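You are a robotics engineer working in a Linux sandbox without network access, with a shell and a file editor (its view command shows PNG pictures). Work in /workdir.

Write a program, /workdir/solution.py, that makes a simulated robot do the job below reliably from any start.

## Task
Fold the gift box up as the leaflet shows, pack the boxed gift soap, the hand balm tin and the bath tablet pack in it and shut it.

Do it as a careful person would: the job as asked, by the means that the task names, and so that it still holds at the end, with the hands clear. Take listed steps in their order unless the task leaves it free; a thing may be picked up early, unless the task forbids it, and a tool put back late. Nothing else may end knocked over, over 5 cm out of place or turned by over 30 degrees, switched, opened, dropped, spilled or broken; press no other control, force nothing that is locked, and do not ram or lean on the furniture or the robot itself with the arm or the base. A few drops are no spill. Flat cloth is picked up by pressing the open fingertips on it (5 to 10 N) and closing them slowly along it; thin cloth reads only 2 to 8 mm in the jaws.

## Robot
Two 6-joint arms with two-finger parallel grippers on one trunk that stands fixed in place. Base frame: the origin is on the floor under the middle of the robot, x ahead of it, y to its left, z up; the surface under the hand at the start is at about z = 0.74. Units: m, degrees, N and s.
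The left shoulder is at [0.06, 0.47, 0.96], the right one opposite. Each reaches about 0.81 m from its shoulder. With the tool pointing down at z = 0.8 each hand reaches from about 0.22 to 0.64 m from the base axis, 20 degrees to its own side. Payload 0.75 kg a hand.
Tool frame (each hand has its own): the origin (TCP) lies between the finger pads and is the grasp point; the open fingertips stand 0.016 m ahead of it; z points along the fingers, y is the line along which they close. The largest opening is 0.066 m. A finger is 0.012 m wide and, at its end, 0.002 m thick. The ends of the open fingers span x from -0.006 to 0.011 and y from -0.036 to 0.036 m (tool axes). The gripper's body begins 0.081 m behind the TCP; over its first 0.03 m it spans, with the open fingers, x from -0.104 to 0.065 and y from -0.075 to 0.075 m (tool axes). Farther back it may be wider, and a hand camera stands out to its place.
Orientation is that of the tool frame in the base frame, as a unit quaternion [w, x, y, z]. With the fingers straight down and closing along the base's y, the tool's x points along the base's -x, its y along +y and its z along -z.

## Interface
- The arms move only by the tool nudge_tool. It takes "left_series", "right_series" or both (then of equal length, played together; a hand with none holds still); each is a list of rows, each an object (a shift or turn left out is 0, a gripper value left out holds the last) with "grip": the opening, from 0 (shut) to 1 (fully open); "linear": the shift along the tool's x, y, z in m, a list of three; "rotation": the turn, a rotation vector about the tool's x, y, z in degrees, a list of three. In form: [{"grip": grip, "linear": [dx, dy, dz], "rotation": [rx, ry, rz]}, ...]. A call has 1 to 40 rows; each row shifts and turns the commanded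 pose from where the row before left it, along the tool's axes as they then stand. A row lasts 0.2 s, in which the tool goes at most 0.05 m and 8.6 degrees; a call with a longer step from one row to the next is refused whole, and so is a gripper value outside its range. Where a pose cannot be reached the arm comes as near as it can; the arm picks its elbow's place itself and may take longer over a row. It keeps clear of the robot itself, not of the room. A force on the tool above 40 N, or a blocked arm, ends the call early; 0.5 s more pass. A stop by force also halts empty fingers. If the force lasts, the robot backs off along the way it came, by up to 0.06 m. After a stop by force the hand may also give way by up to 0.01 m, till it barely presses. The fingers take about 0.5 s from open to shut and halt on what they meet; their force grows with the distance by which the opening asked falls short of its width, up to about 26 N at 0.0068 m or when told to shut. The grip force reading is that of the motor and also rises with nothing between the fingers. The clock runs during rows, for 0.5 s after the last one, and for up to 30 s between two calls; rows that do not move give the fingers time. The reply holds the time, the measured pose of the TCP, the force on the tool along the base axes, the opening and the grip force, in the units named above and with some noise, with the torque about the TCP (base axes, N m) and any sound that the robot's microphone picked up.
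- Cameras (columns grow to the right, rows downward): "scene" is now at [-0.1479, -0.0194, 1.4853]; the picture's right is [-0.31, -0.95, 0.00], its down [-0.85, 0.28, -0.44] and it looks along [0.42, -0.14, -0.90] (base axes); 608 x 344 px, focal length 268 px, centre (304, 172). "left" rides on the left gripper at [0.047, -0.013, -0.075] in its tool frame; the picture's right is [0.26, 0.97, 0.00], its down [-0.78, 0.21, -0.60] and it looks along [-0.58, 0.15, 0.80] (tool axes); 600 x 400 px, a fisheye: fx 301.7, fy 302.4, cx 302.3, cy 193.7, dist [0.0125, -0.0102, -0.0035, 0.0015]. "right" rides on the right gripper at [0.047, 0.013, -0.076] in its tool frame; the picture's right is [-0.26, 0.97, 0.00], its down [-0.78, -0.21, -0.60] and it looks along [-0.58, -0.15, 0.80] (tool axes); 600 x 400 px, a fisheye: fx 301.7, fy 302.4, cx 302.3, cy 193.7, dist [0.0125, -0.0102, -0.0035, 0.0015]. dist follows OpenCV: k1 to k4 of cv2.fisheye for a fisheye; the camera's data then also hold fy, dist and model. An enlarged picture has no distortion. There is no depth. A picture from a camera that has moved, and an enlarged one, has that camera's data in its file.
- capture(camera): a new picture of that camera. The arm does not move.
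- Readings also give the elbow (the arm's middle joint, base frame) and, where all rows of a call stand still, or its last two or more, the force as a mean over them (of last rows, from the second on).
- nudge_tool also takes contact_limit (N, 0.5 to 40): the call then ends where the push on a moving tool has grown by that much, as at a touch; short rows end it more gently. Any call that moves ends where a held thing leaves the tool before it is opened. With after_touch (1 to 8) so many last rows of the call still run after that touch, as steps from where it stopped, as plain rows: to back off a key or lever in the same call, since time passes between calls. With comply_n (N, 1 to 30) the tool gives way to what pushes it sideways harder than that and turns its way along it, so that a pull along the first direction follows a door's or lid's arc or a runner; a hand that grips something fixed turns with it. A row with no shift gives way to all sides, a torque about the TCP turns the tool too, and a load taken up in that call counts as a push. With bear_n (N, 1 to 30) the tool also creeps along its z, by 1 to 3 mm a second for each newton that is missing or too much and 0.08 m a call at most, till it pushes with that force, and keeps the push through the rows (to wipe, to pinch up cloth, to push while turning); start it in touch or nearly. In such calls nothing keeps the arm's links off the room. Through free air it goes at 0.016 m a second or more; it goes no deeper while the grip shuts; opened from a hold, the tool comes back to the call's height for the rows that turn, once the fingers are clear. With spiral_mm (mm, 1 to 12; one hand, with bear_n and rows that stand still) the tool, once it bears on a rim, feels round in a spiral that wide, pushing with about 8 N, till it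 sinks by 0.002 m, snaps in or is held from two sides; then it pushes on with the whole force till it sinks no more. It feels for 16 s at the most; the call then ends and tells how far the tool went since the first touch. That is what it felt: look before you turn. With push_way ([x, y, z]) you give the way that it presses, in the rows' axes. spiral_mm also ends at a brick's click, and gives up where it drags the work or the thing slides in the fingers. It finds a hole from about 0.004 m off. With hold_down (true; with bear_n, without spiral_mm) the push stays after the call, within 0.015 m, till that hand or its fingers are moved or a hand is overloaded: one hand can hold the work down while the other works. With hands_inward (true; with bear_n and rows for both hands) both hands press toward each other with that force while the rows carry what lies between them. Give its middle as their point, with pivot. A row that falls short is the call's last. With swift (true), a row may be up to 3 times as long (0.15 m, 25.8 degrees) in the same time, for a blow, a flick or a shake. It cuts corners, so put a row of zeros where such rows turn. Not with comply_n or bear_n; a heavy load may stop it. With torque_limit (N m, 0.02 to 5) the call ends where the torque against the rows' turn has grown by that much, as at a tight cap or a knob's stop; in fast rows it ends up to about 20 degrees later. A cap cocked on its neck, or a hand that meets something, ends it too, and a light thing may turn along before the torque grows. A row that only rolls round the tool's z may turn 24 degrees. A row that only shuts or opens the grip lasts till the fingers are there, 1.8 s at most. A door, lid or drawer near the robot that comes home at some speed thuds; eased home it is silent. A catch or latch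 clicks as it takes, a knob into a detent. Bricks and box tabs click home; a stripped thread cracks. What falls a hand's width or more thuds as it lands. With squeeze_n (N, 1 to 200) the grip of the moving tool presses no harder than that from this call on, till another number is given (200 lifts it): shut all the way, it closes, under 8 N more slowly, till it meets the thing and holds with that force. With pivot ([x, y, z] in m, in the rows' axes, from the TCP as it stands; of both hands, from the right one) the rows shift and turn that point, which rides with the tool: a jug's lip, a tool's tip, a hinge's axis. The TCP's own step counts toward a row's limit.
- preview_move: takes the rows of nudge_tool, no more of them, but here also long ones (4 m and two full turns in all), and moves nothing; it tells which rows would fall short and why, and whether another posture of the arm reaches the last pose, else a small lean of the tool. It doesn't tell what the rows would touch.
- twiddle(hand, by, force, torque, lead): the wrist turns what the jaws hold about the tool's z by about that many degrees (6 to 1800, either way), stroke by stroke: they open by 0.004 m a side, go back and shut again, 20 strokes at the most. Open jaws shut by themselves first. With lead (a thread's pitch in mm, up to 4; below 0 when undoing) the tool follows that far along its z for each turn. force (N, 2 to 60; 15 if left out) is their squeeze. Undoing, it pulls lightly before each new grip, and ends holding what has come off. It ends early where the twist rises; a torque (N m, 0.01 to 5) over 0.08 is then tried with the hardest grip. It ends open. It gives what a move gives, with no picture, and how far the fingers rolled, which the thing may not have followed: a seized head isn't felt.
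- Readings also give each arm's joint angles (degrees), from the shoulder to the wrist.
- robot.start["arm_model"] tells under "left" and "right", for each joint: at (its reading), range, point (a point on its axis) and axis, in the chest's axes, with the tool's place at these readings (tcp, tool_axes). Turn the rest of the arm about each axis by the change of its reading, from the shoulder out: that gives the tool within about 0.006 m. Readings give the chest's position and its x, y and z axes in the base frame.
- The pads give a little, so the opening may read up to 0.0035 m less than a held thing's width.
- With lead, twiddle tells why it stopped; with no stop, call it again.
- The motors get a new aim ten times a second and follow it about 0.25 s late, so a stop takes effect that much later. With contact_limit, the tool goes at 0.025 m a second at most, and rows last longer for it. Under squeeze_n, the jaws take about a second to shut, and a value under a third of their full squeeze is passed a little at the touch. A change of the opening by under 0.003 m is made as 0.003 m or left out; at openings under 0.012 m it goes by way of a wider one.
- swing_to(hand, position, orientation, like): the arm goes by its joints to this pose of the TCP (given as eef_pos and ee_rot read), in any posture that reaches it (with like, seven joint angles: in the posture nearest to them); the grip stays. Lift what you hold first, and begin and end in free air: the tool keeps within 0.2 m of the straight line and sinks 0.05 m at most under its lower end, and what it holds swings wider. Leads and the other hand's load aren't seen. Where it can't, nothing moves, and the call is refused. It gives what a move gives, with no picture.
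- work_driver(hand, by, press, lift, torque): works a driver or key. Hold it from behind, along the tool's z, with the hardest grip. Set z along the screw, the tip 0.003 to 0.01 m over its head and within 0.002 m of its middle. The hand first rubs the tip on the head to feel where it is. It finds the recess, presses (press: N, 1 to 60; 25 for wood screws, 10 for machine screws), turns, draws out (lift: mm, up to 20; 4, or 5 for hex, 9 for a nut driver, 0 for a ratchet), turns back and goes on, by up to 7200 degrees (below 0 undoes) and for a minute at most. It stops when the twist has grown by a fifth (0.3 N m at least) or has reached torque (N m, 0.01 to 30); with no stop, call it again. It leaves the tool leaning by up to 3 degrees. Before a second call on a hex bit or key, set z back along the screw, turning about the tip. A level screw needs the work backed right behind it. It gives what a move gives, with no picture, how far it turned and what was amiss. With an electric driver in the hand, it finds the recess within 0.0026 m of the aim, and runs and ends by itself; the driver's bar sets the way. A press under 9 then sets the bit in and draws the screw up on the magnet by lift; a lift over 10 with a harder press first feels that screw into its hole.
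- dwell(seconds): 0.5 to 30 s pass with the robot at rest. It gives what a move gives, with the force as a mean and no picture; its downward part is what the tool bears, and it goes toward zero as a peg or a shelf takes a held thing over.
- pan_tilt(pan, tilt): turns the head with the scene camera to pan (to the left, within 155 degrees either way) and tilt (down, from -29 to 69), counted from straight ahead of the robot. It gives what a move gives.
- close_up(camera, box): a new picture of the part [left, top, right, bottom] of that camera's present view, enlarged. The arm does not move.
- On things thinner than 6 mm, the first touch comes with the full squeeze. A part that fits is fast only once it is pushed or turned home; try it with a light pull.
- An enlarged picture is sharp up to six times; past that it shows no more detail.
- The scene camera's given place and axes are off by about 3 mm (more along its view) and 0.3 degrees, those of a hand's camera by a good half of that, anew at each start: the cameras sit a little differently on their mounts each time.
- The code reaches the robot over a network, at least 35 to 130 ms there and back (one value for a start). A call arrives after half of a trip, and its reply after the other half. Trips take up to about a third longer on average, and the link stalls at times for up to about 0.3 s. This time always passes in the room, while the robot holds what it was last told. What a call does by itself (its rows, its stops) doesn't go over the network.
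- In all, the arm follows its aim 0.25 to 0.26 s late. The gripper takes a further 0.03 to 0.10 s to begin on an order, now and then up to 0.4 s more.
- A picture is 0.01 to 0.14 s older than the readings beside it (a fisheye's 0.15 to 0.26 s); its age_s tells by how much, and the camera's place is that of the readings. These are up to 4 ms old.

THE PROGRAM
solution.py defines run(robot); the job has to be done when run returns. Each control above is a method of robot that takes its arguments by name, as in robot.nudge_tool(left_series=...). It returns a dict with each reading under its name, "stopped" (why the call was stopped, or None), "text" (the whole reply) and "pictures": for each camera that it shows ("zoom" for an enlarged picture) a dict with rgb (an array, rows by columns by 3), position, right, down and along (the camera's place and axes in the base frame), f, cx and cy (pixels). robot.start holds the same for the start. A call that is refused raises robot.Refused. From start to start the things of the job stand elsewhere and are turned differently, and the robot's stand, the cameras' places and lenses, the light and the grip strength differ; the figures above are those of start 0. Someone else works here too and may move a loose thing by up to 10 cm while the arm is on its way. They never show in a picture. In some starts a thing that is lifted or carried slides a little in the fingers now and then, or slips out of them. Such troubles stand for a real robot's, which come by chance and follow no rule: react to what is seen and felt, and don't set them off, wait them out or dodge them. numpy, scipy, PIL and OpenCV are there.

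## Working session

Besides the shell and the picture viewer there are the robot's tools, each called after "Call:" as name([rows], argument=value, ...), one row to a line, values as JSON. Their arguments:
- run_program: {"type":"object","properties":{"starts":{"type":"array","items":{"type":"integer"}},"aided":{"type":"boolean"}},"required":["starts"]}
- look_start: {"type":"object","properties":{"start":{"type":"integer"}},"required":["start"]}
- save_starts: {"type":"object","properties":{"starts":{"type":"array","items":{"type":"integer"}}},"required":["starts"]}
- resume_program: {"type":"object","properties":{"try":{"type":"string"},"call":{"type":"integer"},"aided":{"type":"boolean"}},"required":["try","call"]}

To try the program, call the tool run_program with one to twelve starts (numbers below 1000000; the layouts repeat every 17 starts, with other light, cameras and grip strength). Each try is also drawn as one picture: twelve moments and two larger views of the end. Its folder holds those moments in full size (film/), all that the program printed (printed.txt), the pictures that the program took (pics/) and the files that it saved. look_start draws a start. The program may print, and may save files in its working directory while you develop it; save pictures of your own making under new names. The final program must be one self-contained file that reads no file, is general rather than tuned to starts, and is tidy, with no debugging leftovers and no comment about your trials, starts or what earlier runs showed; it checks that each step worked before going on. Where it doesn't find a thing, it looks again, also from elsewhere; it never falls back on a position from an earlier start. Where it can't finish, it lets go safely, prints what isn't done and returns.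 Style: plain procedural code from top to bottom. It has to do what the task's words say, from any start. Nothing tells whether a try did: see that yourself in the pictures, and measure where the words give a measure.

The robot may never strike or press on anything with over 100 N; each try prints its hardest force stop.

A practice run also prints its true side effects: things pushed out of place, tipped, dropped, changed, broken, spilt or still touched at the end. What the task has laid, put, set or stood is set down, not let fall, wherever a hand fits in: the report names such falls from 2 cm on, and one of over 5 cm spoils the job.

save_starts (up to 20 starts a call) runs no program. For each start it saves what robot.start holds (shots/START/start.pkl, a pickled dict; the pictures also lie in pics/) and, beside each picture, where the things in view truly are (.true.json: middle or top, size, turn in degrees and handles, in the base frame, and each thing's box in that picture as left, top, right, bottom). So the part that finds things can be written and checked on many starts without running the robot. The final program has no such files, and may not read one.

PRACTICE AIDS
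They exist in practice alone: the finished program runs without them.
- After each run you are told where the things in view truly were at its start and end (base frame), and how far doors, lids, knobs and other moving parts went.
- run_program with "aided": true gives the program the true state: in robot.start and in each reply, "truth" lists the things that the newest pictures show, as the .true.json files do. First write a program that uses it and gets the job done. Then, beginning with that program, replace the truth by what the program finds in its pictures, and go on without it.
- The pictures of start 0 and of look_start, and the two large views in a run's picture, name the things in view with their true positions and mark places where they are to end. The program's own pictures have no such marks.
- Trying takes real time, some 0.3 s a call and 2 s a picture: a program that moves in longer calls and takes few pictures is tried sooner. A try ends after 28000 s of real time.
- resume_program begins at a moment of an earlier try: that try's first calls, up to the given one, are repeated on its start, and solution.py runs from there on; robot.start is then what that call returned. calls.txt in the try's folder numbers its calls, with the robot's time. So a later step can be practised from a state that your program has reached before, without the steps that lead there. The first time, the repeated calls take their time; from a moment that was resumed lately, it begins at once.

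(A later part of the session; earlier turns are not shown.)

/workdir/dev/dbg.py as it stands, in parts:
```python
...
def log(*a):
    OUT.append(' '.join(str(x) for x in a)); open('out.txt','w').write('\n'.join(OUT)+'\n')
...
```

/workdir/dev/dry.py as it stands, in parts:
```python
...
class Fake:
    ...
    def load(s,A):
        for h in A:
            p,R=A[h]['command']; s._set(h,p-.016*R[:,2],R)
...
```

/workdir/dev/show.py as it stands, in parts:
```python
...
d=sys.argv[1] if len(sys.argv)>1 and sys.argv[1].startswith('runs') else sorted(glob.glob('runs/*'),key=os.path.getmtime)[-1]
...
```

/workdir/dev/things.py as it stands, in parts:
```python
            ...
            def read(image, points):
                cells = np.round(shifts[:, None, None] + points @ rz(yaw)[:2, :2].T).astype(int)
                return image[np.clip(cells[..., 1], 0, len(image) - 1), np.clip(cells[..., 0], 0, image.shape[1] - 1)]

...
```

Call:
run_program(starts=[13,10,9,16], aided=true)

```text
start 13: the program ran to its end; ended at 975 s after 637 calls; force stops 0; side effects: none; picture: runs/062_start13/film.png
truly, at the start (base frame, m): gift box middle [0.322, 0.106, 0.741], turned 9.0 degrees; boxed gift soap middle [0.34, -0.24, 0.751], turned 61.0 degrees; gift box inside top [0.322, 0.108, 0.743], turned 9.0 degrees; hand balm tin middle [0.32, -0.147, 0.75], turned -97.0 degrees; bath tablet pack middle [0.52, -0.106, 0.75], turned 116.0 degrees; gift box right side middle [0.434, 0.123, 0.741], turned to -0.0 degrees (shut 90.0, open 0.0); gift box front wall middle [0.339, -0.001, 0.741], turned to -0.0 degrees (shut 90.0, open 0.0); gift box back wall middle [0.305, 0.213, 0.741], turned to -0.0 degrees (shut 90.0, open 0.0); gift box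 left side middle [0.21, 0.088, 0.741], turned to -0.0 degrees (shut 90.0, open 0.0); gift box wall top middle [0.343, -0.031, 0.741], turned to -0.0 degrees (shut 90.0, open 0.0); gift box right front ear middle [0.45, 0.017, 0.741], turned to -0.0 degrees (shut 90.0, open 0.0); gift box right back ear middle [0.417, 0.23, 0.741], turned to 0.0 degrees (shut 90.0, open 0.0); gift box left front ear middle [0.227, -0.018, 0.741], turned to -0.0 degrees (shut 90.0, open 0.0); gift box inner wall middle [0.348, -0.06, 0.741], turned to -0.0 degrees (shut 90.0, open 0.0); gift box left back ear middle [0.194, 0.195, 0.741], turned to 0.0 degrees (shut 90.0, open 0.0); gift box lid middle [0.289, 0.315, 0.741], turned to 0.0 degrees (shut 90.0, open 0.0)
truly, at the end (base frame, m): gift box middle [0.334, -0.026, 0.741], turned -9.0 degrees; gift box inside top [0.335, -0.024, 0.743], turned -9.0 degrees; bath tablet pack middle [0.308, -0.051, 0.753], turned 170.0 degrees; gift box wall top middle [0.322, -0.103, 0.795], turned to 79.5 degrees (shut 90.0, open 0.0); gift box front wall middle [0.322, -0.107, 0.768], turned to 89.6 degrees (shut 90.0, open 0.0); gift box right front ear middle [0.379, -0.112, 0.768], turned to 89.6 degrees (shut 90.0, open 0.0); gift box inner wall middle [0.323, -0.1, 0.77], turned to 99.6 degrees (shut 90.0, open 0.0); gift box lid flap middle [0.324, -0.095, 0.774], turned to 87.9 degrees (shut 90.0, open 0.0); gift box left front ear middle [0.266, -0.095, 0.768], turned to 89.6 degrees (shut 90.0, open 0.0)
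truly, parts that move: gift box right side turns from 90 (shut) to 0 (open) degrees: -0 at the start, -0 to 156.9 on the way, 89.5 at the end; gift box front wall turns from 90 (shut) to 0 (open) degrees: -0 at the start, -0 to 90.5 on the way, 89.6 at the end; gift box back wall turns from 90 (shut) to 0 (open) degrees: -0 at the start, -1.5 to 90.5 on the way, 90.4 at the end; gift box left side turns from 90 (shut) to 0 (open) degrees: -0 at the start, -0 to 153.3 on the way, 89.5 at the end; gift box wall top turns from 90 (shut) to 0 (open) degrees: -0 at the start, -0 to 97.1 on the way, 79.5 at the end; gift box right front ear turns from 90 (shut) to 0 (open) degrees: -0 at the start, -65.3 to 145.8 on the way, 89.6 at the end; gift box right back ear turns from 90 (shut) to 0 (open) degrees: 0 at the start, -62.5 to 145 on the way, 89.9 at the end; gift box left front ear turns from 90 (shut) to 0 (open) degrees: -0 at the start, -53.9 to 149.2 on the way, 89.6 at the end

start 10: the program ran to its end; ended at 1017 s after 681 calls; force stops 0; side effects: none; picture: runs/062_start10/film.png
truly, at the start (base frame, m): gift box middle [0.414, 0.246, 0.741], turned 1.0 degrees; boxed gift soap middle [0.27, -0.099, 0.751], turned 109.0 degrees; gift box inside top [0.414, 0.248, 0.743], turned 1.0 degrees; hand balm tin middle [0.509, -0.038, 0.75], turned -21.0 degrees; bath tablet pack middle [0.425, -0.127, 0.75], turned 17.0 degrees; gift box inner wall middle [0.416, 0.078, 0.741], turned to -0.0 degrees (shut 90.0, open 0.0); gift box wall top middle [0.416, 0.108, 0.741], turned to -0.0 degrees (shut 90.0, open 0.0); gift box back wall middle [0.412, 0.354, 0.741], turned to -0.0 degrees (shut 90.0, open 0.0); gift box left front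 ear middle [0.302, 0.137, 0.741], turned to -0.0 degrees (shut 90.0, open 0.0); gift box left back ear middle [0.299, 0.352, 0.741], turned to 0.0 degrees (shut 90.0, open 0.0); gift box front wall middle [0.415, 0.138, 0.741], turned to -0.0 degrees (shut 90.0, open 0.0); gift box left side middle [0.301, 0.244, 0.741], turned to -0.0 degrees (shut 90.0, open 0.0); gift box lid middle [0.411, 0.457, 0.741], turned to 0.0 degrees (shut 90.0, open 0.0); gift box right back ear middle [0.525, 0.355, 0.741], turned to 0.0 degrees (shut 90.0, open 0.0); gift box right side middle [0.527, 0.248, 0.741], turned to -0.0 degrees (shut 90.0, open 0.0); gift box left lid wing middle [0.308, 0.459, 0.741], turned to 0.0 degrees (shut 90.0, open 0.0)
truly, at the end (base frame, m): gift box middle [0.322, -0.029, 0.741], turned -9.0 degrees; boxed gift soap middle [0.352, -0.008, 0.754], turned 167.0 degrees; gift box inside top [0.323, -0.027, 0.743], turned -9.0 degrees; hand balm tin middle [0.285, 0.001, 0.753], turned -24.0 degrees; bath tablet pack middle [0.295, -0.055, 0.753], turned -10.0 degrees; gift box wall top middle [0.31, -0.107, 0.795], turned to 88.1 degrees (shut 90.0, open 0.0); gift box front wall middle [0.31, -0.11, 0.768], turned to 89.5 degrees (shut 90.0, open 0.0); gift box right front ear middle [0.367, -0.115, 0.768], turned to 89.6 degrees (shut 90.0, open 0.0); gift box inner wall middle [0.311, -0.103, 0.769], turned to 91.2 degrees (shut 90.0, open 0.0); gift box lid flap middle [0.311, -0.098, 0.775], turned to 88.0 degrees (shut 90.0, open 0.0); gift box left front ear middle [0.254, -0.098, 0.768], turned to 89.6 degrees (shut 90.0, open 0.0)
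truly, parts that move: gift box inner wall turns from 90 (shut) to 0 (open) degrees: -0 at the start, -0 to 109.4 on the way, 91.2 at the end; gift box wall top turns from 90 (shut) to 0 (open) degrees: -0 at the start, -0 to 96.7 on the way, 88.1 at the end; gift box back wall turns from 90 (shut) to 0 (open) degrees: -0 at the start, -1.2 to 90.5 on the way, 90.5 at the end; gift box left front ear turns from 90 (shut) to 0 (open) degrees: -0 at the start, -60.7 to 149.1 on the way, 89.6 at the end; gift box left back ear turns from 90 (shut) to 0 (open) degrees: 0 at the start, -60.6 to 146.1 on the way, 90 at the end; gift box front wall turns from 90 (shut) to 0 (open) degrees: -0 at the start, -0 to 90.5 on the way, 89.5 at the end; gift box left side turns from 90 (shut) to 0 (open) degrees: -0 at the start, -0 to 155.4 on the way, 89.8 at the end; gift box lid turns from 90 (shut) to 0 (open) degrees: 0 at the start, -6.1 to 92 on the way, 91.6 at the end

start 9: the program ran to its end; ended at 941 s after 597 calls; force stops 0; side effects: none; picture: runs/062_start9/film.png
truly, at the start (base frame, m): gift box middle [0.376, 0.08, 0.741], turned 3.0 degrees; boxed gift soap middle [0.308, -0.243, 0.751], turned 0.0 degrees; gift box inside top [0.376, 0.082, 0.743], turned 3.0 degrees; hand balm tin middle [0.596, -0.162, 0.75], turned -147.0 degrees; bath tablet pack middle [0.437, -0.194, 0.75], turned 147.0 degrees; gift box inner wall middle [0.386, -0.087, 0.741], turned to -0.0 degrees (shut 90.0, open 0.0); gift box left side middle [0.263, 0.073, 0.741], turned to -0.0 degrees (shut 90.0, open 0.0); gift box left front ear middle [0.27, -0.034, 0.741], turned to -0.0 degrees (shut 90.0, open 0.0); gift box wall top middle [0.384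, -0.058, 0.741], turned to -0.0 degrees (shut 90.0, open 0.0); gift box left back ear middle [0.257, 0.181, 0.741], turned to 0.0 degrees (shut 90.0, open 0.0); gift box front wall middle [0.383, -0.028, 0.741], turned to -0.0 degrees (shut 90.0, open 0.0); gift box back wall middle [0.37, 0.188, 0.741], turned to -0.0 degrees (shut 90.0, open 0.0); gift box right front ear middle [0.495, -0.021, 0.741], turned to -0.0 degrees (shut 90.0, open 0.0); gift box right side middle [0.489, 0.087, 0.741], turned to -0.0 degrees (shut 90.0, open 0.0); gift box left lid wing middle [0.262, 0.288, 0.741], turned to 0.0 degrees (shut 90.0, open 0.0); gift box right back ear middle [0.483, 0.194, 0.741], turned to 0.0 degrees (shut 90.0, open 0.0)
truly, at the end (base frame, m): gift box middle [0.325, -0.023, 0.741], turned -9.0 degrees; boxed gift soap middle [0.359, -0.002, 0.754], turned 169.0 degrees; gift box inside top [0.326, -0.022, 0.743], turned -9.0 degrees; hand balm tin middle [0.29, 0.01, 0.753], turned 174.0 degrees; bath tablet pack middle [0.302, -0.048, 0.753], turned 171.0 degrees; gift box wall top middle [0.313, -0.101, 0.794], turned to 90.9 degrees (shut 90.0, open 0.0); gift box front wall middle [0.312, -0.104, 0.768], turned to 89.5 degrees (shut 90.0, open 0.0); gift box right front ear middle [0.369, -0.11, 0.768], turned to 89.6 degrees (shut 90.0, open 0.0); gift box inner wall middle [0.313, -0.097, 0.768], turned to 88.3 degrees (shut 90.0, open 0.0); gift box lid flap middle [0.314, -0.093, 0.774], turned to 87.8 degrees (shut 90.0, open 0.0); gift box left front ear middle [0.256, -0.092, 0.768], turned to 89.6 degrees (shut 90.0, open 0.0); gift box left back ear middle [0.281, 0.063, 0.768], turned to 89.5 degrees (shut 90.0, open 0.0)
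truly, parts that move: gift box inner wall turns from 90 (shut) to 0 (open) degrees: -0 at the start, -0 to 109.4 on the way, 88.3 at the end; gift box left side turns from 90 (shut) to 0 (open) degrees: -0 at the start, -0 to 154.7 on the way, 89.5 at the end; gift box left front ear turns from 90 (shut) to 0 (open) degrees: -0 at the start, -58.4 to 146.9 on the way, 89.6 at the end; gift box wall top turns from 90 (shut) to 0 (open) degrees: -0 at the start, -0 to 96.8 on the way, 90.9 at the end; gift box left back ear turns from 90 (shut) to 0 (open) degrees: 0 at the start, -58.4 to 145.4 on the way, 89.5 at the end; gift box front wall turns from 90 (shut) to 0 (open) degrees: -0 at the start, -0 to 90.5 on the way, 89.5 at the end; gift box back wall turns from 90 (shut) to 0 (open) degrees: -0 at the start, -1.1 to 90.5 on the way, 90.3 at the end; gift box right front ear turns from 90 (shut) to 0 (open) degrees: -0 at the start, -63.1 to 149.2 on the way, 89.6 at the end

start 16: the program ran to its end; ended at 972 s after 645 calls; force stops 0; side effects: none; picture: runs/062_start16/film.png
truly, at the start (base frame, m): gift box middle [0.327, 0.101, 0.741], turned 7.0 degrees; boxed gift soap middle [0.346, -0.198, 0.751], turned 136.0 degrees; gift box inside top [0.327, 0.103, 0.743], turned 7.0 degrees; hand balm tin middle [0.505, -0.088, 0.75], turned -2.0 degrees; bath tablet pack middle [0.56, -0.175, 0.75], turned 38.0 degrees; gift box right side middle [0.439, 0.114, 0.741], turned to -0.0 degrees (shut 90.0, open 0.0); gift box right back ear middle [0.427, 0.221, 0.741], turned to 0.0 degrees (shut 90.0, open 0.0); gift box back wall middle [0.314, 0.209, 0.741], turned to -0.0 degrees (shut 90.0, open 0.0); gift box right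 front ear middle [0.452, 0.008, 0.741], turned to -0.0 degrees (shut 90.0, open 0.0); gift box front wall middle [0.34, -0.007, 0.741], turned to -0.0 degrees (shut 90.0, open 0.0); gift box wall top middle [0.343, -0.036, 0.741], turned to -0.0 degrees (shut 90.0, open 0.0); gift box inner wall middle [0.347, -0.065, 0.741], turned to -0.0 degrees (shut 90.0, open 0.0); gift box left side middle [0.215, 0.088, 0.741], turned to -0.0 degrees (shut 90.0, open 0.0); gift box right lid wing middle [0.404, 0.326, 0.741], turned to 0.0 degrees (shut 90.0, open 0.0); gift box left back ear middle [0.202, 0.195, 0.741], turned to 0.0 degrees (shut 90.0, open 0.0); gift box lid middle [0.302, 0.311, 0.741], turned to 0.0 degrees (shut 90.0, open 0.0)
truly, at the end (base frame, m): gift box middle [0.333, -0.03, 0.741], turned -8.0 degrees; gift box inside top [0.334, -0.028, 0.743], turned -8.0 degrees; hand balm tin middle [0.296, 0.007, 0.753], turned -8.0 degrees; bath tablet pack middle [0.306, -0.055, 0.753], turned -8.0 degrees; gift box wall top middle [0.322, -0.108, 0.795], turned to 86.7 degrees (shut 90.0, open 0.0); gift box front wall middle [0.322, -0.111, 0.768], turned to 89.5 degrees (shut 90.0, open 0.0); gift box right front ear middle [0.379, -0.116, 0.768], turned to 89.6 degrees (shut 90.0, open 0.0); gift box inner wall middle [0.323, -0.104, 0.769], turned to 92.5 degrees (shut 90.0, open 0.0); gift box lid flap middle [0.324, -0.1, 0.774], turned to 87.9 degrees (shut 90.0, open 0.0); gift box left front ear middle [0.266, -0.1, 0.768], turned to 89.6 degrees (shut 90.0, open 0.0); leaflet middle [0.657, 0.26, 0.873], turned -85.0 degrees
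truly, parts that move: gift box right side turns from 90 (shut) to 0 (open) degrees: -0 at the start, -0 to 156.6 on the way, 89.5 at the end; gift box right back ear turns from 90 (shut) to 0 (open) degrees: 0 at the start, -62.1 to 142.4 on the way, 90.2 at the end; gift box back wall turns from 90 (shut) to 0 (open) degrees: -0 at the start, -0.9 to 90.5 on the way, 90.4 at the end; gift box right front ear turns from 90 (shut) to 0 (open) degrees: -0 at the start, -64.3 to 145.5 on the way, 89.6 at the end; gift box front wall turns from 90 (shut) to 0 (open) degrees: -0 at the start, -0 to 90.5 on the way, 89.5 at the end; gift box wall top turns from 90 (shut) to 0 (open) degrees: -0 at the start, -0 to 96.8 on the way, 86.7 at the end; gift box inner wall turns from 90 (shut) to 0 (open) degrees: -0 at the start, -0 to 109.4 on the way, 92.5 at the end; gift box left side turns from 90 (shut) to 0 (open) degrees: -0 at the start, -0 to 152.6 on the way, 89.5 at the end
```

```bash
cd /workdir && for s in 13 10 9 16; do echo "-- $s"; dev/lg 062 $s "^squeezed" "==== raising" | cut -c1-150 | head -16; done; dev/lg 062 16 "==== bending the wings" | cut -c1-170 | grep -v "^GIFTS\|^OBS [0-9]* *$" | head -70
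```

```text
-- 13
squeezed 494 r(-36,-79,15) e(5,4,6) f(5,12,-1) o8 I=110 T=70
drawn 497 r(-36,-79,14) e(5,4,5) f(6,11,14) o8 
opened 500 r(-40,-77,4) e(0,-2,-5) f(-5,-8,2) o34 I=109
pressed 16 513 r(-30,-78,57) e(0,-3,1) f(0,-2,20) o20 
pressed 20 514 r(-30,-78,57) e(0,-3,1) f(-3,-6,22) o20 
pressed 24 516 r(-30,-78,57) e(0,-3,1) f(-1,-5,26) o20 
pressed 28 517 r(-30,-78,57) e(0,-3,1) f(-4,-7,29) o20 
pressed 32 518 r(-30,-78,57) e(0,-3,1) f(-3,-7,32) o20 
pushed 528 r(-41,-57,56) e(0,0,1) f(-4,-6,2) o66 
rolled 531 r(-39,-79,20) e(1,-3,-1) f(3,8,-1) o18 box=388,45,1 y-3 I=110 T=65
squeezed 536 r(-39,-78,9) e(2,5,0) f(7,14,0) o9 T=70
drawn 540 r(-40,-78,7) e(1,5,-2) f(8,15,6) o9 I=107 T=73
opened 542 r(-40,-76,6) e(0,-1,-3) f(-4,-10,2) o34 box=387,43,1 y-3 I=106
  !! heard: click, click
pressed 16 555 r(-30,-76,55) e(0,-1,-1) f(-4,-4,20) o20 T=85 I=94 F=90
OBS 560 F=90
-- 10
squeezed 613 r(-39,-78,14) e(2,5,5) f(5,11,0) o8 I=109 F=90 T=71
  !! heard: click, click
drawn 617 r(-40,-78,12) e(1,5,3) f(7,13,11) o9 I=99 T=81
opened 619 r(-43,-77,5) e(-3,-2,-4) f(-6,-11,2) o34 I=98
pressed 16 632 r(-30,-76,56) e(0,0,0) f(2,4,20) o20 T=90 I=89
==== raising the back wall 636.7
-- 9
squeezed 546 r(-36,-79,14) e(5,4,5) f(8,15,0) o10 I=109 F=90 T=69
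  !! heard: click, click
drawn 550 r(-40,-80,6) e(1,3,-3) f(3,6,8) o9 box=399,72,1 y-3 I=100 T=80
opened 553 r(-41,-76,5) e(-1,-2,-4) f(-6,-11,2) o34 I=99
pressed 16 565 r(-30,-75,55) e(0,0,-1) f(-1,-2,18) o20 T=93 I=86
==== raising the back wall 570.2
-- 16
squeezed 503 r(-38,-75,15) e(3,8,6) f(6,12,-2) o13 I=104 T=71
squeezed 506 r(-40,-78,9) e(1,5,0) f(7,15,0) o8 F=90 I=109
  !! heard: click, click
drawn 509 r(-40,-78,8) e(1,5,-1) f(6,15,8) o9 I=100 T=80
opened 512 r(-41,-76,6) e(0,-2,-3) f(-3,-9,2) o34 I=99
pressed 16 525 r(-30,-75,57) e(0,1,1) f(0,-1,20) o20 T=92 I=87
==== raising the back wall 529.4
==== bending the wings 591.5
plan -5 -> 22 at [380. -70.   4.] 592 
towed 611 r(4,-79,29) e(0,-1,-1) f(7,6,-4) o9 box=384,-71,1 y4 I=89 D=-0
OBS 615 box=383,-71,1 y4 T=90 | moved (2,0,0)
OBS 622 box=384,-70,1 y4   
wing bent 632 l(60,198,119) e(-2,-2,1) f(6,-5,-2) o2 rw=127 D=4
OBS 644 B=37 D=-3   
plan -17 -> 22 at [370. -70.   8.] 644 
towed 658 r(4,-79,29) e(0,-1,-1) f(7,5,-5) o9 box=375,-71,2 y8 I=90
OBS 663 box=375,-71,1 y8 T=89 rw=73 | moved (4,0,0)
OBS 669 box=376,-69,1 y8 B=36    | moved (1,2,0)
cornered 675 l(76,213,101) e(1,0,0) f(6,-2,-6) o58 D=-2
  !! stopped in row 13 (left hand): the held thing left the tool; the commanded pose is now the measured one
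crimped 679 l(66,221,98) e(9,4,3) f(5,2,0) o12 box=375,-69,1 y9 rw=153
OBS 690 box=373,-70,1 y11 B=38    | moved (-3,-1,3)
plan -5 -> 22 at [410. -20.  -4.] 690 
towed 705 r(4,-79,30) e(0,-1,0) f(-6,-8,2) o9 box=410,-21,2 y-3 B=37
OBS 709 box=410,-21,1 y-3 rw=88
OBS 716 box=410,-20,1 y-3   
wing bent 727 l(-69,206,118) e(-3,-1,1) f(-11,6,2) o2 box=411,-19,1 y-3 lw=127 P=-2 D=4
OBS 738 B=38 D=-3   
cornered 744 l(-73,205,107) e(-2,-3,0) f(-3,0,-6) o53 lw=86 D=-2
  !! stopped in row 13 (left hand): the held thing left the tool; the commanded pose is now the measured one
crimped 749 l(-55,210,106) e(2,-3,5) f(-1,-1,-6) o10 box=412,-18,2 y-5 lw=165
OBS 760 box=413,-17,1 y-6    | moved (2,2,-3)
==== bending the flap 760.4
plan 11 -> 22 at [370.  30.   0.] 761 
towed 776 r(5,-78,30) e(1,0,0) f(2,3,-3) o9 box=374,29,2 y0 I=92 B=36
OBS 781 box=374,29,1 y0 lw=97 | moved (3,0,0)
OBS 788 box=374,30,1 y0 T=88   
flap bent 798 l(6,259,66) e(2,-5,0) f(-3,2,2) o2 P=132 D=-0
OBS 809 L=89 R=89 lb=83 rb=83 B=27   
==== packing the gifts 809.9
plan 3 -> 19 at [330. -20.  -8.] 815 P=76
towed 834 r(5,-77,30) e(1,1,0) f(5,7,-2) o9 box=336,-20,2 y-7 I=93
OBS 839 box=335,-21,1 y-7 T=87 | moved (4,0,1)
pack soap 18 (0, -15, 180) 839 
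SIGHT soap 0.57 (4,-7,1) dyaw 7 moved (-68,-70,0)
pack soap 18 (0, -15, 0) 847 
SIGHT soap 0.67 (0,-1,1) dyaw -1 moved (0,0,0)
gripped 858 r(-7,-311,5) e(1,-2,-2) f(2,2,1) o48 
down 866 r(32,21,12) e(0,-1,2) f(1,1,2) o48 
pack tin 21 (0, -10, 0) 871 
SIGHT tin 0.93 (-1,0,0) dyaw 0 moved (0,0,0)
gripped 881 r(173,-249,6) e(0,1,-1) f(1,-1,3) o47 
down 890 r(-35,26,11) e(2,1,2) f(0,2,2) o47 
pack tablets 22 (0, -20, 0) 894 
SIGHT tablets 0.40 (5,-5,0) dyaw 5 moved (0,0,0)
gripped 907 r(247,-118,6) e(0,1,-1) f(3,1,1) o35 
down 914 r(-16,-29,9) e(0,-1,-1) f(-1,-1,4) o35 
OBS 919 box=334,-23,1 y-7 B=26 | moved (-1,-2,0)
==== shutting the lid 919.6
pushed 936 l(2,-16,141) e(2,0,1) f(-8,11,0) o50 r(1,-80,57) e(1,0,2) f(-3,-7,18) o50 D=48 lf=90 rf=91
OBS 943 box=335,-23,1 y-7 D=58 B=90 lb=90 rb=90
blocked 950 l(-1,86,42) e(-1,0,0) f(-7,6,2) o50 r(3,-52,118) e(-1,0,0) f(0,1,3) o39 P=79 D=60 rf=90
entered 956 l(0,83,42) e(0,-3,1) f(-5,8,2) o50 r(5,-59,67) e(0,2,0) f(0,-5,-4) o25 box=335,-24,1 y-7 P=109 D=82 lf=90
pressed 959 l(0,83,42) e(0,-3,1) f(-2,2,2) o50 r(5,-78,63) e(0,0,-1) f(-2,-7,2) o46 box=334,-30,1 y-8 P=93 D=87
pressed 960 l(0,83,42) e(0,-3,1) f(-3,3,1) o50 r(4,-79,53) e(0,-1,-2) f(-1,-1,3) o46 P=90 D=91
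pressed 961 l(0,83,42) e(0,-3,1) f(-3,3,2) o50 r(3,-81,49) e(-1,-3,-5) f(2,3,5) o46 box=333,-30,1 y-8 P=88 D=92
OBS 971     | moved (-2,-7,-1)
==== end 971.4
```

```bash
cd /workdir && dev/lg 062 13 "==== raising" | grep "T=\|I=" | cut -c1-170; for s in 13 10 9; do dev/lg 062 $s "==== bending the wings" | grep "cornered\|crimped\|[lr]w=\|^entered\|^pressed\|SIGHT" | cut -c1-170; done; ls runs/062_start13 | head -80 | tr '\n' ' '; du -sh runs/062_start13
```

```text
towed 581 r(5,-79,31) e(0,-1,1) f(-5,-6,1) o9 box=399,42,5 y1 I=95
OBS 592 box=399,42,1 y1 T=84
towed 661 r(6,-79,30) e(1,-1,0) f(9,9,-2) o9 box=358,42,1 y4 I=97 B=36
OBS 672 box=358,41,1 y4 T=83   
towed 710 r(4,-77,30) e(-1,1,0) f(2,4,-5) o9 box=358,43,4 y-3 I=98 B=37
OBS 721 T=81   
towed 759 r(4,-78,30) e(0,0,0) f(-4,-10,1) o9 box=368,52,3 y-11 I=99 B=37
OBS 770 box=368,53,1 y-11 T=80   
wing bent 633 l(61,195,120) e(0,-4,1) f(7,-4,-1) o2 rw=127 D=6
OBS 666 rw=73 | moved (3,0,-1)
cornered 678 l(75,211,102) e(1,-1,0) f(7,1,-4) o58 D=-2
crimped 683 l(63,219,100) e(6,3,3) f(1,2,1) o10 box=356,42,1 y5 rw=160
OBS 715 box=358,43,1 y-3 rw=94 B=36 | moved (3,1,0)
wing bent 732 l(-67,208,116) e(-1,-1,1) f(-11,2,1) o2 lw=127 P=-5 D=4
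OBS 764 box=368,52,1 y-11 lw=73 D=-2 | moved (3,0,0)
cornered 776 l(-74,209,107) e(1,0,2) f(-3,0,-4) o58 lw=76
crimped 780 l(-55,213,103) e(2,-1,3) f(-1,0,-5) o11 box=370,55,2 y-12 lw=164 P=-0
flap bent 803 l(5,261,67) e(1,-2,1) f(-7,5,3) o2 box=372,56,2 y-14 P=133 lw=96
SIGHT soap 0.88 (-1,0,1) dyaw 0 moved (0,0,0)
SIGHT tin 0.93 (-1,0,0) dyaw 0 moved (0,0,0)
SIGHT tablets 0.79 (-1,-1,0) dyaw 0 moved (0,0,0)
entered 959 l(-1,83,42) e(-1,-2,0) f(-6,5,2) o50 r(4,-59,66) e(-1,1,0) f(1,-2,-3) o23 box=336,-20,1 y-8 P=116 D=82
pressed 962 l(0,84,41) e(0,-2,-1) f(-6,5,2) o50 r(3,-78,63) e(-1,0,-1) f(-3,-6,3) o46 box=334,-26,1 y-9 P=94 D=85
pressed 963 l(0,84,41) e(0,-2,-1) f(-6,6,3) o50 r(3,-79,52) e(-2,-1,-3) f(0,1,4) o46 P=90 D=90
pressed 963 l(0,84,41) e(0,-2,-1) f(-6,5,2) o50 r(2,-81,48) e(-3,-2,-6) f(2,2,4) o46 P=88 D=92
wing bent 711 l(61,204,113) e(-1,-2,0) f(8,-4,-4) o2 rw=127 D=3
OBS 744 box=374,26,1 y0 D=-2 rw=73 B=34 | moved (4,-2,0)
cornered 756 l(75,215,98) e(0,0,0) f(7,0,-5) o58 
crimped 760 l(62,222,95) e(5,2,3) f(4,0,-1) o11 box=373,26,1 y1 rw=160
wing bent 782 l(-63,209,116) e(3,1,0) f(-6,4,1) o2 box=384,31,2 y3 lw=125 P=-4 D=4
OBS 813 box=413,-3,1 y-4 lw=72 D=-2 rw=90 T=89 | moved (3,-1,0)
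cornered 825 l(-75,210,104) e(0,-1,0) f(-3,1,-6) o58 
crimped 828 l(-60,214,97) e(-3,-1,-2) f(-7,1,2) o11 box=414,-2,1 y-4 lw=162 P=-6 D=-3
flap bent 851 l(5,263,67) e(1,0,1) f(-6,7,3) o2 P=133 D=-0 lw=94
SIGHT soap 0.88 (-1,0,1) dyaw 0 moved (0,0,0)
SIGHT tin 0.92 (-1,0,0) dyaw 0 moved (0,0,0)
SIGHT tablets 0.72 (-1,0,0) dyaw -1 moved (0,0,0)
entered 1001 l(0,83,42) e(0,-2,1) f(-6,5,2) o50 r(4,-60,66) e(0,0,0) f(-1,-2,-3) o23 box=324,-23,1 y-8 P=110 D=82
pressed 1004 l(1,82,42) e(1,-4,1) f(-3,2,2) o50 r(3,-78,63) e(-1,0,-1) f(-3,-6,2) o46 box=323,-29,1 y-9 P=94 D=86
pressed 1005 l(1,82,42) e(1,-4,1) f(-2,2,2) o50 r(3,-78,53) e(-2,0,-2) f(2,2,4) o46 P=90 D=90
pressed 1005 l(1,82,42) e(1,-4,1) f(-3,2,2) o50 r(2,-81,48) e(-3,-2,-6) f(-1,-3,5) o47 P=88 D=92
wing bent 645 l(62,200,120) e(1,-1,1) f(6,-2,-2) o2 rw=126 D=3
cornered 662 l(73,199,115) e(2,-1,-1) f(9,0,-4) o52 rw=85 D=-1
crimped 666 l(62,208,112) e(5,2,2) f(11,0,-3) o10 box=399,73,1 y-2 rw=163
wing bent 687 l(-66,201,122) e(0,-2,0) f(-8,2,1) o2 box=399,74,1 y-2 lw=127 P=-2 D=2
OBS 722 box=419,0,1 y-4 lw=73 D=-2 rw=95 T=92 | moved (6,1,0)
cornered 734 l(-75,209,105) e(0,-1,1) f(-2,0,-6) o58 lw=77 D=-1
crimped 739 l(-55,213,103) e(2,-1,4) f(5,-2,-6) o12 box=420,1,2 y-5 lw=164 D=-2
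flap bent 762 l(5,263,68) e(1,0,2) f(-7,7,4) o2 box=424,1,2 y-6 P=132 D=-0 lw=96
SIGHT soap 0.87 (-2,0,1) dyaw 0 moved (0,0,0)
SIGHT tin 0.84 (-2,-2,0) dyaw 0 moved (0,0,0)
SIGHT tablets 0.71 (-1,-1,0) dyaw 0 moved (0,0,0)
entered 925 l(1,82,44) e(1,-4,3) f(-3,4,2) o50 r(5,-60,66) e(0,1,-1) f(0,-1,-4) o22 box=327,-20,1 y-9 P=126 D=82
pressed 927 l(0,82,43) e(0,-4,2) f(-5,4,2) o50 r(4,-78,63) e(0,0,-1) f(-3,-7,1) o46 box=325,-23,1 y-9 P=94 D=86
pressed 928 l(0,82,43) e(0,-4,2) f(-5,5,1) o50 r(3,-80,53) e(-1,-1,-2) f(1,2,4) o46 P=90 D=90
pressed 929 l(0,82,43) e(0,-4,2) f(-5,4,2) o50 r(2,-82,48) e(-2,-3,-6) f(1,2,6) o46 P=88 D=92
calls.txt film film.png obs_0034_gifts.pkl obs_0041_hand.pkl obs_0059_box.pkl obs_0059_gifts.pkl obs_0064_hand.pkl obs_0082_box.pkl obs_0082_gifts.pkl obs_0089_box.pkl obs_0128_box.pkl obs_0144_box.pkl obs_0150_box.pkl obs_0167_box.pkl obs_0173_box.pkl obs_0203_box.pkl obs_0215_box.pkl obs_0221_box.pkl obs_0236_box.pkl obs_0242_box.pkl obs_0266_box.pkl obs_0281_box.pkl obs_0287_box.pkl obs_0306_box.pkl obs_0312_box.pkl obs_0334_box.pkl obs_0345_box.pkl obs_0367_box.pkl obs_0376_box.pkl obs_0388_box.pkl obs_0394_box.pkl obs_0409_box.pkl obs_0415_box.pkl obs_0439_box.pkl obs_0447_box.pkl obs_0458_box.pkl obs_0477_box.pkl obs_0503_box.pkl obs_0523_box.pkl obs_0546_box.pkl obs_0560_box.pkl obs_0575_box.pkl obs_0586_box.pkl obs_0592_box.pkl obs_0622_box.pkl obs_0645_box.pkl obs_0654_box.pkl obs_0666_box.pkl obs_0672_box.pkl obs_0694_box.pkl obs_0702_box.pkl obs_0715_box.pkl obs_0721_box.pkl obs_0743_box.pkl obs_0752_box.pkl obs_0764_box.pkl obs_0770_box.pkl obs_0791_box.pkl obs_0814_box.pkl obs_0835_box.pkl obs_0847_box.pkl obs_0847_gifts.pkl obs_0851_hand.pkl obs_0872_box.pkl obs_0872_gifts.pkl obs_0878_hand.pkl obs_0896_box.pkl obs_0896_gifts.pkl obs_0901_hand.pkl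 obs_0922_box.pkl obs_0922_gifts.pkl obs_0947_box.pkl obs_0974_box.pkl out.txt pics printed.txt room.pkl solution.py states.pkl 99M	runs/062_start13
```

View /workdir/runs/062_start13/film.png

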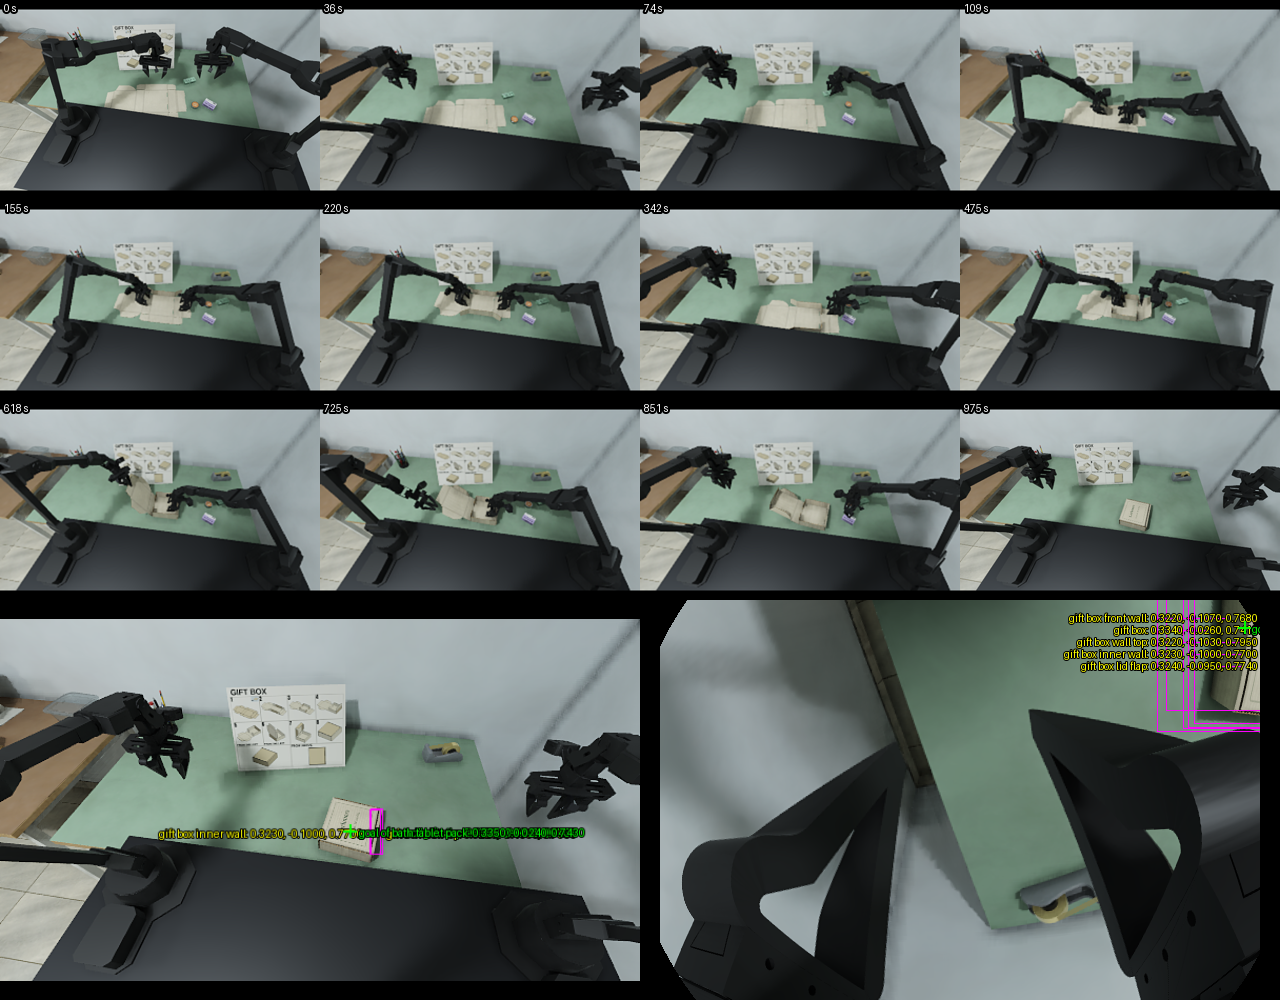

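```bash
cd /workdir && cat dev/lib.py dev/show.py && cat > dev/sheet.py <<'E'
import sys; exec(open('/workdir/dev/lib.py').read())
def sheet(ims,cols,w,name):
    out=[]
    for im in ims:
        h=int(w*.66); s=min(w/im.shape[1],h/im.shape[0]); r=cv2.resize(im,None,fx=s,fy=s,interpolation=cv2.INTER_AREA)
        c=np.zeros((h,w,3),np.uint8); c[:r.shape[0],:r.shape[1]]=r[:h,:w]; out.append(c)
    while len(out)%cols: out.append(out[0]*0)
    cv2.imwrite(name,np.vstack([np.hstack(out[i:i+cols]) for i in range(0,len(out),cols)])[...,::-1])
if __name__=='__main__':
    ims=[]
    for a in sys.argv[2:]:
        r,s,t=a.split(':'); d=pickle.load(open('/workdir/runs/%s_start%s/obs_%04d_box.pkl'%(r,s,int(t)),'rb')); print(a,d['view']['rgb'].shape,round(d['view']['f'])); ims.append(d['view']['rgb'])
    sheet(ims,int(sys.argv[1]),1800//int(sys.argv[1]),'/workdir/tmp/sheet.png')
E
python3 dev/sheet.py 3 062:13:144 062:13:266 062:13:367 062:13:477 062:13:560 062:13:622 062:13:743 062:13:922 062:13:947
```

```text
import os,pickle,sys
os.environ['DRY']='1'
_parts=['kin','motion','model','vision','setup']+[p for p in ('things','hands','room','track') if os.path.exists('/workdir/dev/%s.py'%p)]
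for _p in _parts: exec(compile(open('/workdir/dev/%s.py'%_p).read(),_p,'exec'))
def unslim(v):
    q=v['q']; cam=v['camera']
    if cam in HANDS: ARM[cam]['q']=q
    return make_view(v,cam)
def load_survey(path):
    d=pickle.load(open(path,'rb'))
    for h in HANDS: ARM[h].update(d['ARM'][h])
    BOX.update(d['BOX']); MOUNT.update(d['MOUNT']); return d
import sys,glob,cv2,numpy as np,os
d=sys.argv[1] if len(sys.argv)>1 and sys.argv[1].startswith('runs') else sorted(glob.glob('runs/*'),key=os.path.getmtime)[-1]
print(d)
if os.path.exists(d+'/out.txt'): print(open(d+'/out.txt').read())
fs=[f for f in sorted(glob.glob(d+'/pics/*.png')) if not os.path.basename(f).startswith('000') and 'scene' not in f]
sl=[a for a in sys.argv[1:] if ':' in a]
if sl: fs=eval('fs['+sl[0]+']')
if os.path.exists("tmp/a.png"): os.remove("tmp/a.png")
if fs:
    w=600 if len(fs)<=6 else 456
    ims=[]
    for f in fs:
        im=cv2.imread(f); im=cv2.resize(im,(w,int(im.shape[0]*w/im.shape[1])),interpolation=cv2.INTER_AREA)
        im=np.clip(255*(im/255.)**.75,0,255).astype('u1')
        cv2.putText(im,os.path.basename(f)[:-4],(3,14),0,.5,(0,255,255),1); ims.append(im)
    H=max(i.shape[0] for i in ims); ims=[np.pad(i,((0,H-i.shape[0]),(0,0),(0,0))) for i in ims]
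    n=min(len(ims),3 if len(fs)<=9 else 4)
    while len(ims)%n: ims.append(ims[0]*0)
    cv2.imwrite('tmp/a.png',np.vstack([np.hstack(ims[i:i+n]) for i in range(0,len(ims),n)]))
062:13:144 (344, 608, 3) 882
062:13:266 (344, 608, 3) 935
062:13:367 (344, 608, 3) 882
062:13:477 (344, 608, 3) 935
062:13:560 (344, 608, 3) 1133
062:13:622 (344, 608, 3) 955
062:13:743 (344, 608, 3) 924
062:13:922 (344, 608, 3) 878
062:13:947 (344, 608, 3) 878
```

View /workdir/tmp/sheet.png

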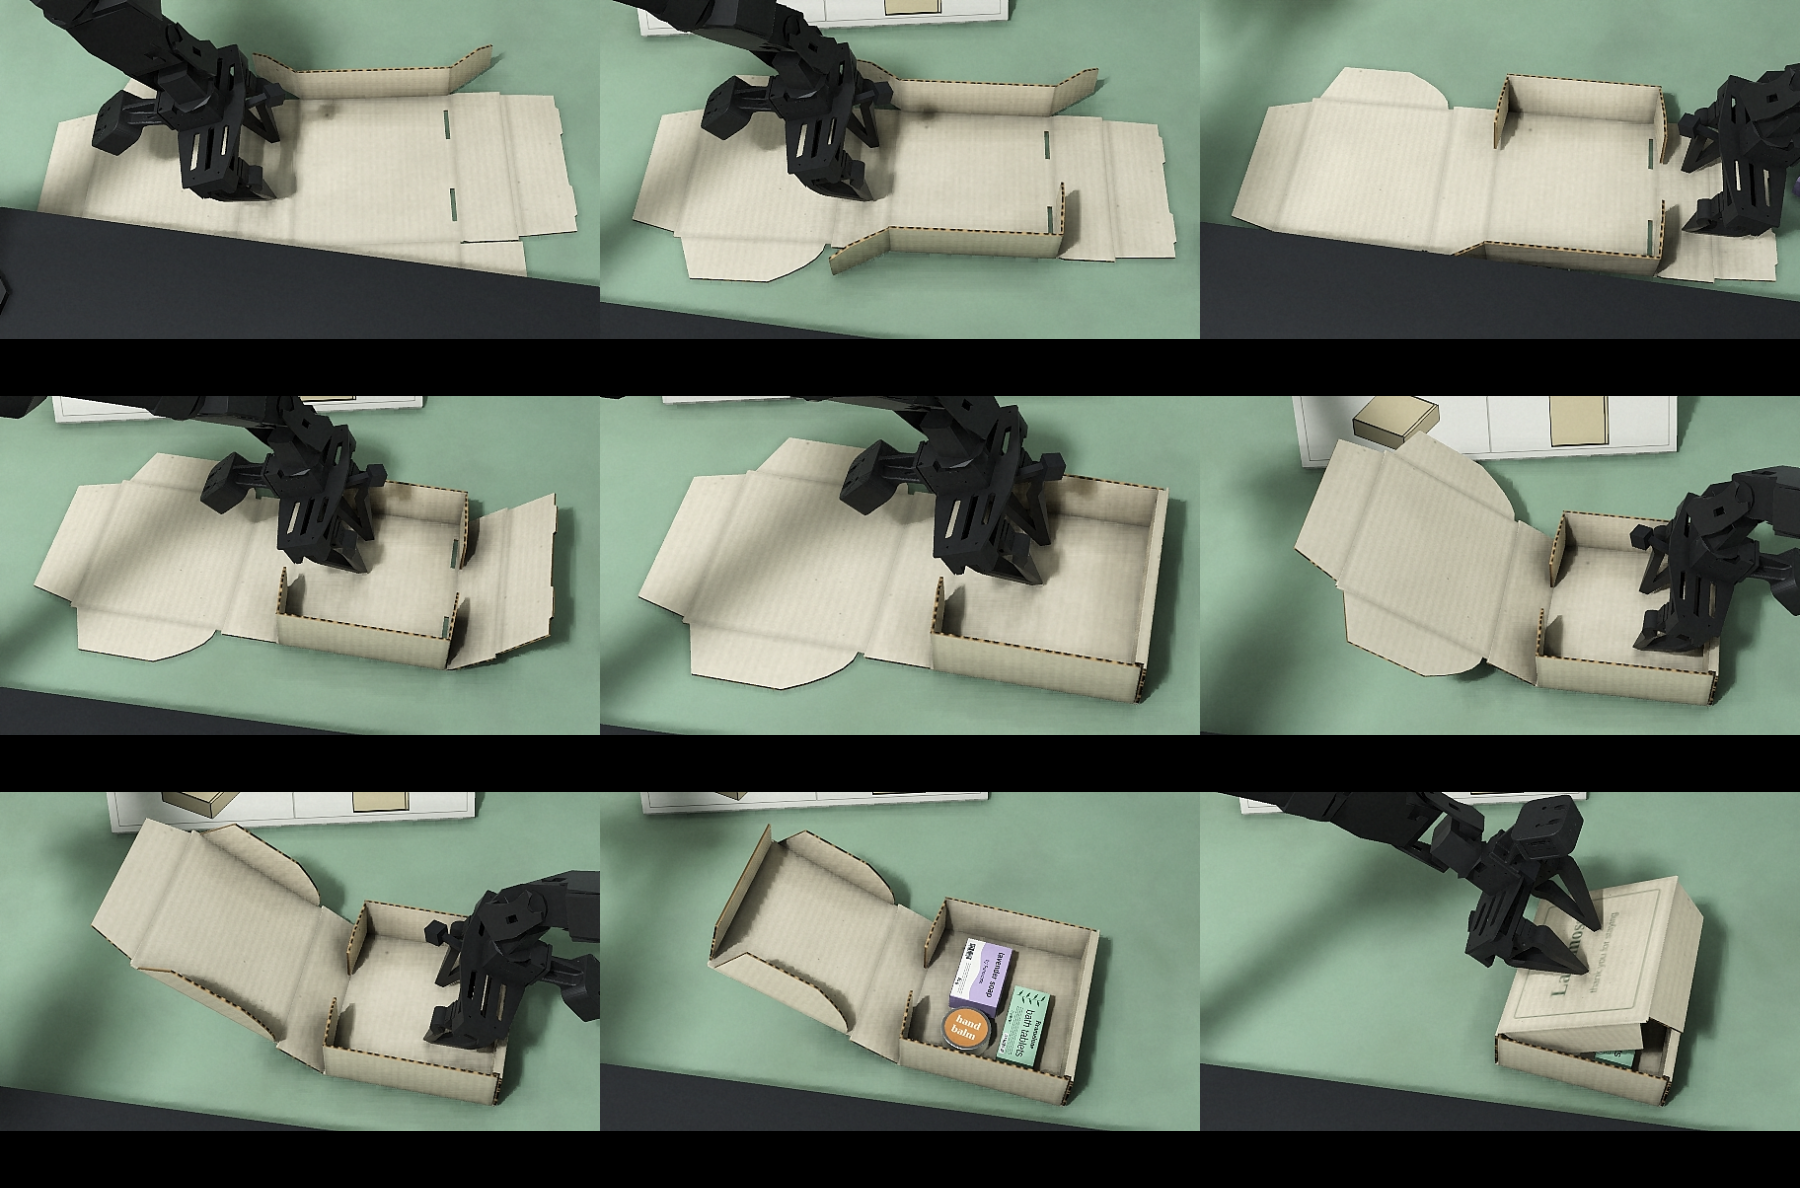

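```bash
cd /workdir && sed -n 1,45p dev/kin.py && cat > tmp/maps.py <<'E'
exec(open('/workdir/dev/sheet.py').read().split("if __name__")[0])
ims=[]
for a in ['062_start13/obs_0922','061_start5/obs_0853','062_start9/obs_0722']:
    d=pickle.load(open('/workdir/runs/%s_box.pkl'%a,'rb'))
    l=np.log(cv2.GaussianBlur(d['view']['rgb'].astype('f4'),(0,0),.8)+4)
    t=l[...,1]-l[...,0]; b=cv2.morphologyEx(l[...,2],cv2.MORPH_BLACKHAT,np.ones((7,7),'u1'))
    g=lambda m:np.dstack([np.clip(m*255,0,255).astype('u1')]*3)
    ims+=[d['view']['rgb'],g(t*1.6+.4),g(b)]
    print(np.percentile(t,[5,20,50,80,95]))
sheet(ims,3,600,'/workdir/tmp/sheet.png')
E
python3 tmp/maps.py
```

```text
import re

import cv2
import numpy as np
from scipy.spatial.transform import Rotation

# ---------------------------------------------------------------- kinematics
HANDS = ('left', 'right')
MIRROR = {'left': -1.0, 'right': 1.0}
UPPER_ARM, FOREARM, WRIST_TO_TCP, TCP_TO_TIP = np.hypot(0.3, 0.05955), 0.3, 0.2, 0.016
ELBOW_SET = np.degrees(np.arctan2(0.05955, 0.3))
LOW = np.array([-175., -104., 2., -175., 10., -175.])
HIGH = np.array([175., 70., 178., 175., 126., 175.])
FLANGE = np.array([[0., 0., 1.], [0., 1., 0.], [-1., 0., 0.]])
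EX, EY, EZ = np.eye(3)


def unit(v):
    v = np.asarray(v, float)
    return v / np.linalg.norm(v)


def cos_sin(degrees):
    return np.cos(np.radians(degrees)), np.sin(np.radians(degrees))


def turn(axis, degrees):
    x, y, z = unit(axis)
    k = np.array([[0, -z, y], [z, 0, -x], [-y, x, 0]])
    a = np.radians(degrees)
    return np.eye(3) + np.sin(a) * k + (1 - np.cos(a)) * k @ k


def rx(degrees):
    c, s = cos_sin(degrees)
    return np.array([[1, 0, 0], [0, c, -s], [0, s, c]])


def ry(degrees):
    c, s = cos_sin(degrees)
    return np.array([[c, 0, s], [0, 1, 0], [-s, 0, c]])


def rz(degrees):
    c, s = cos_sin(degrees)
[-0.03818576 -0.01969757  0.17464375  0.19164228  0.21617482]
[-0.15595136 -0.12541952  0.03237033  0.05974865  0.08211946]
[-0.05424612 -0.03225565  0.15322995  0.17294607  0.20248435]
```

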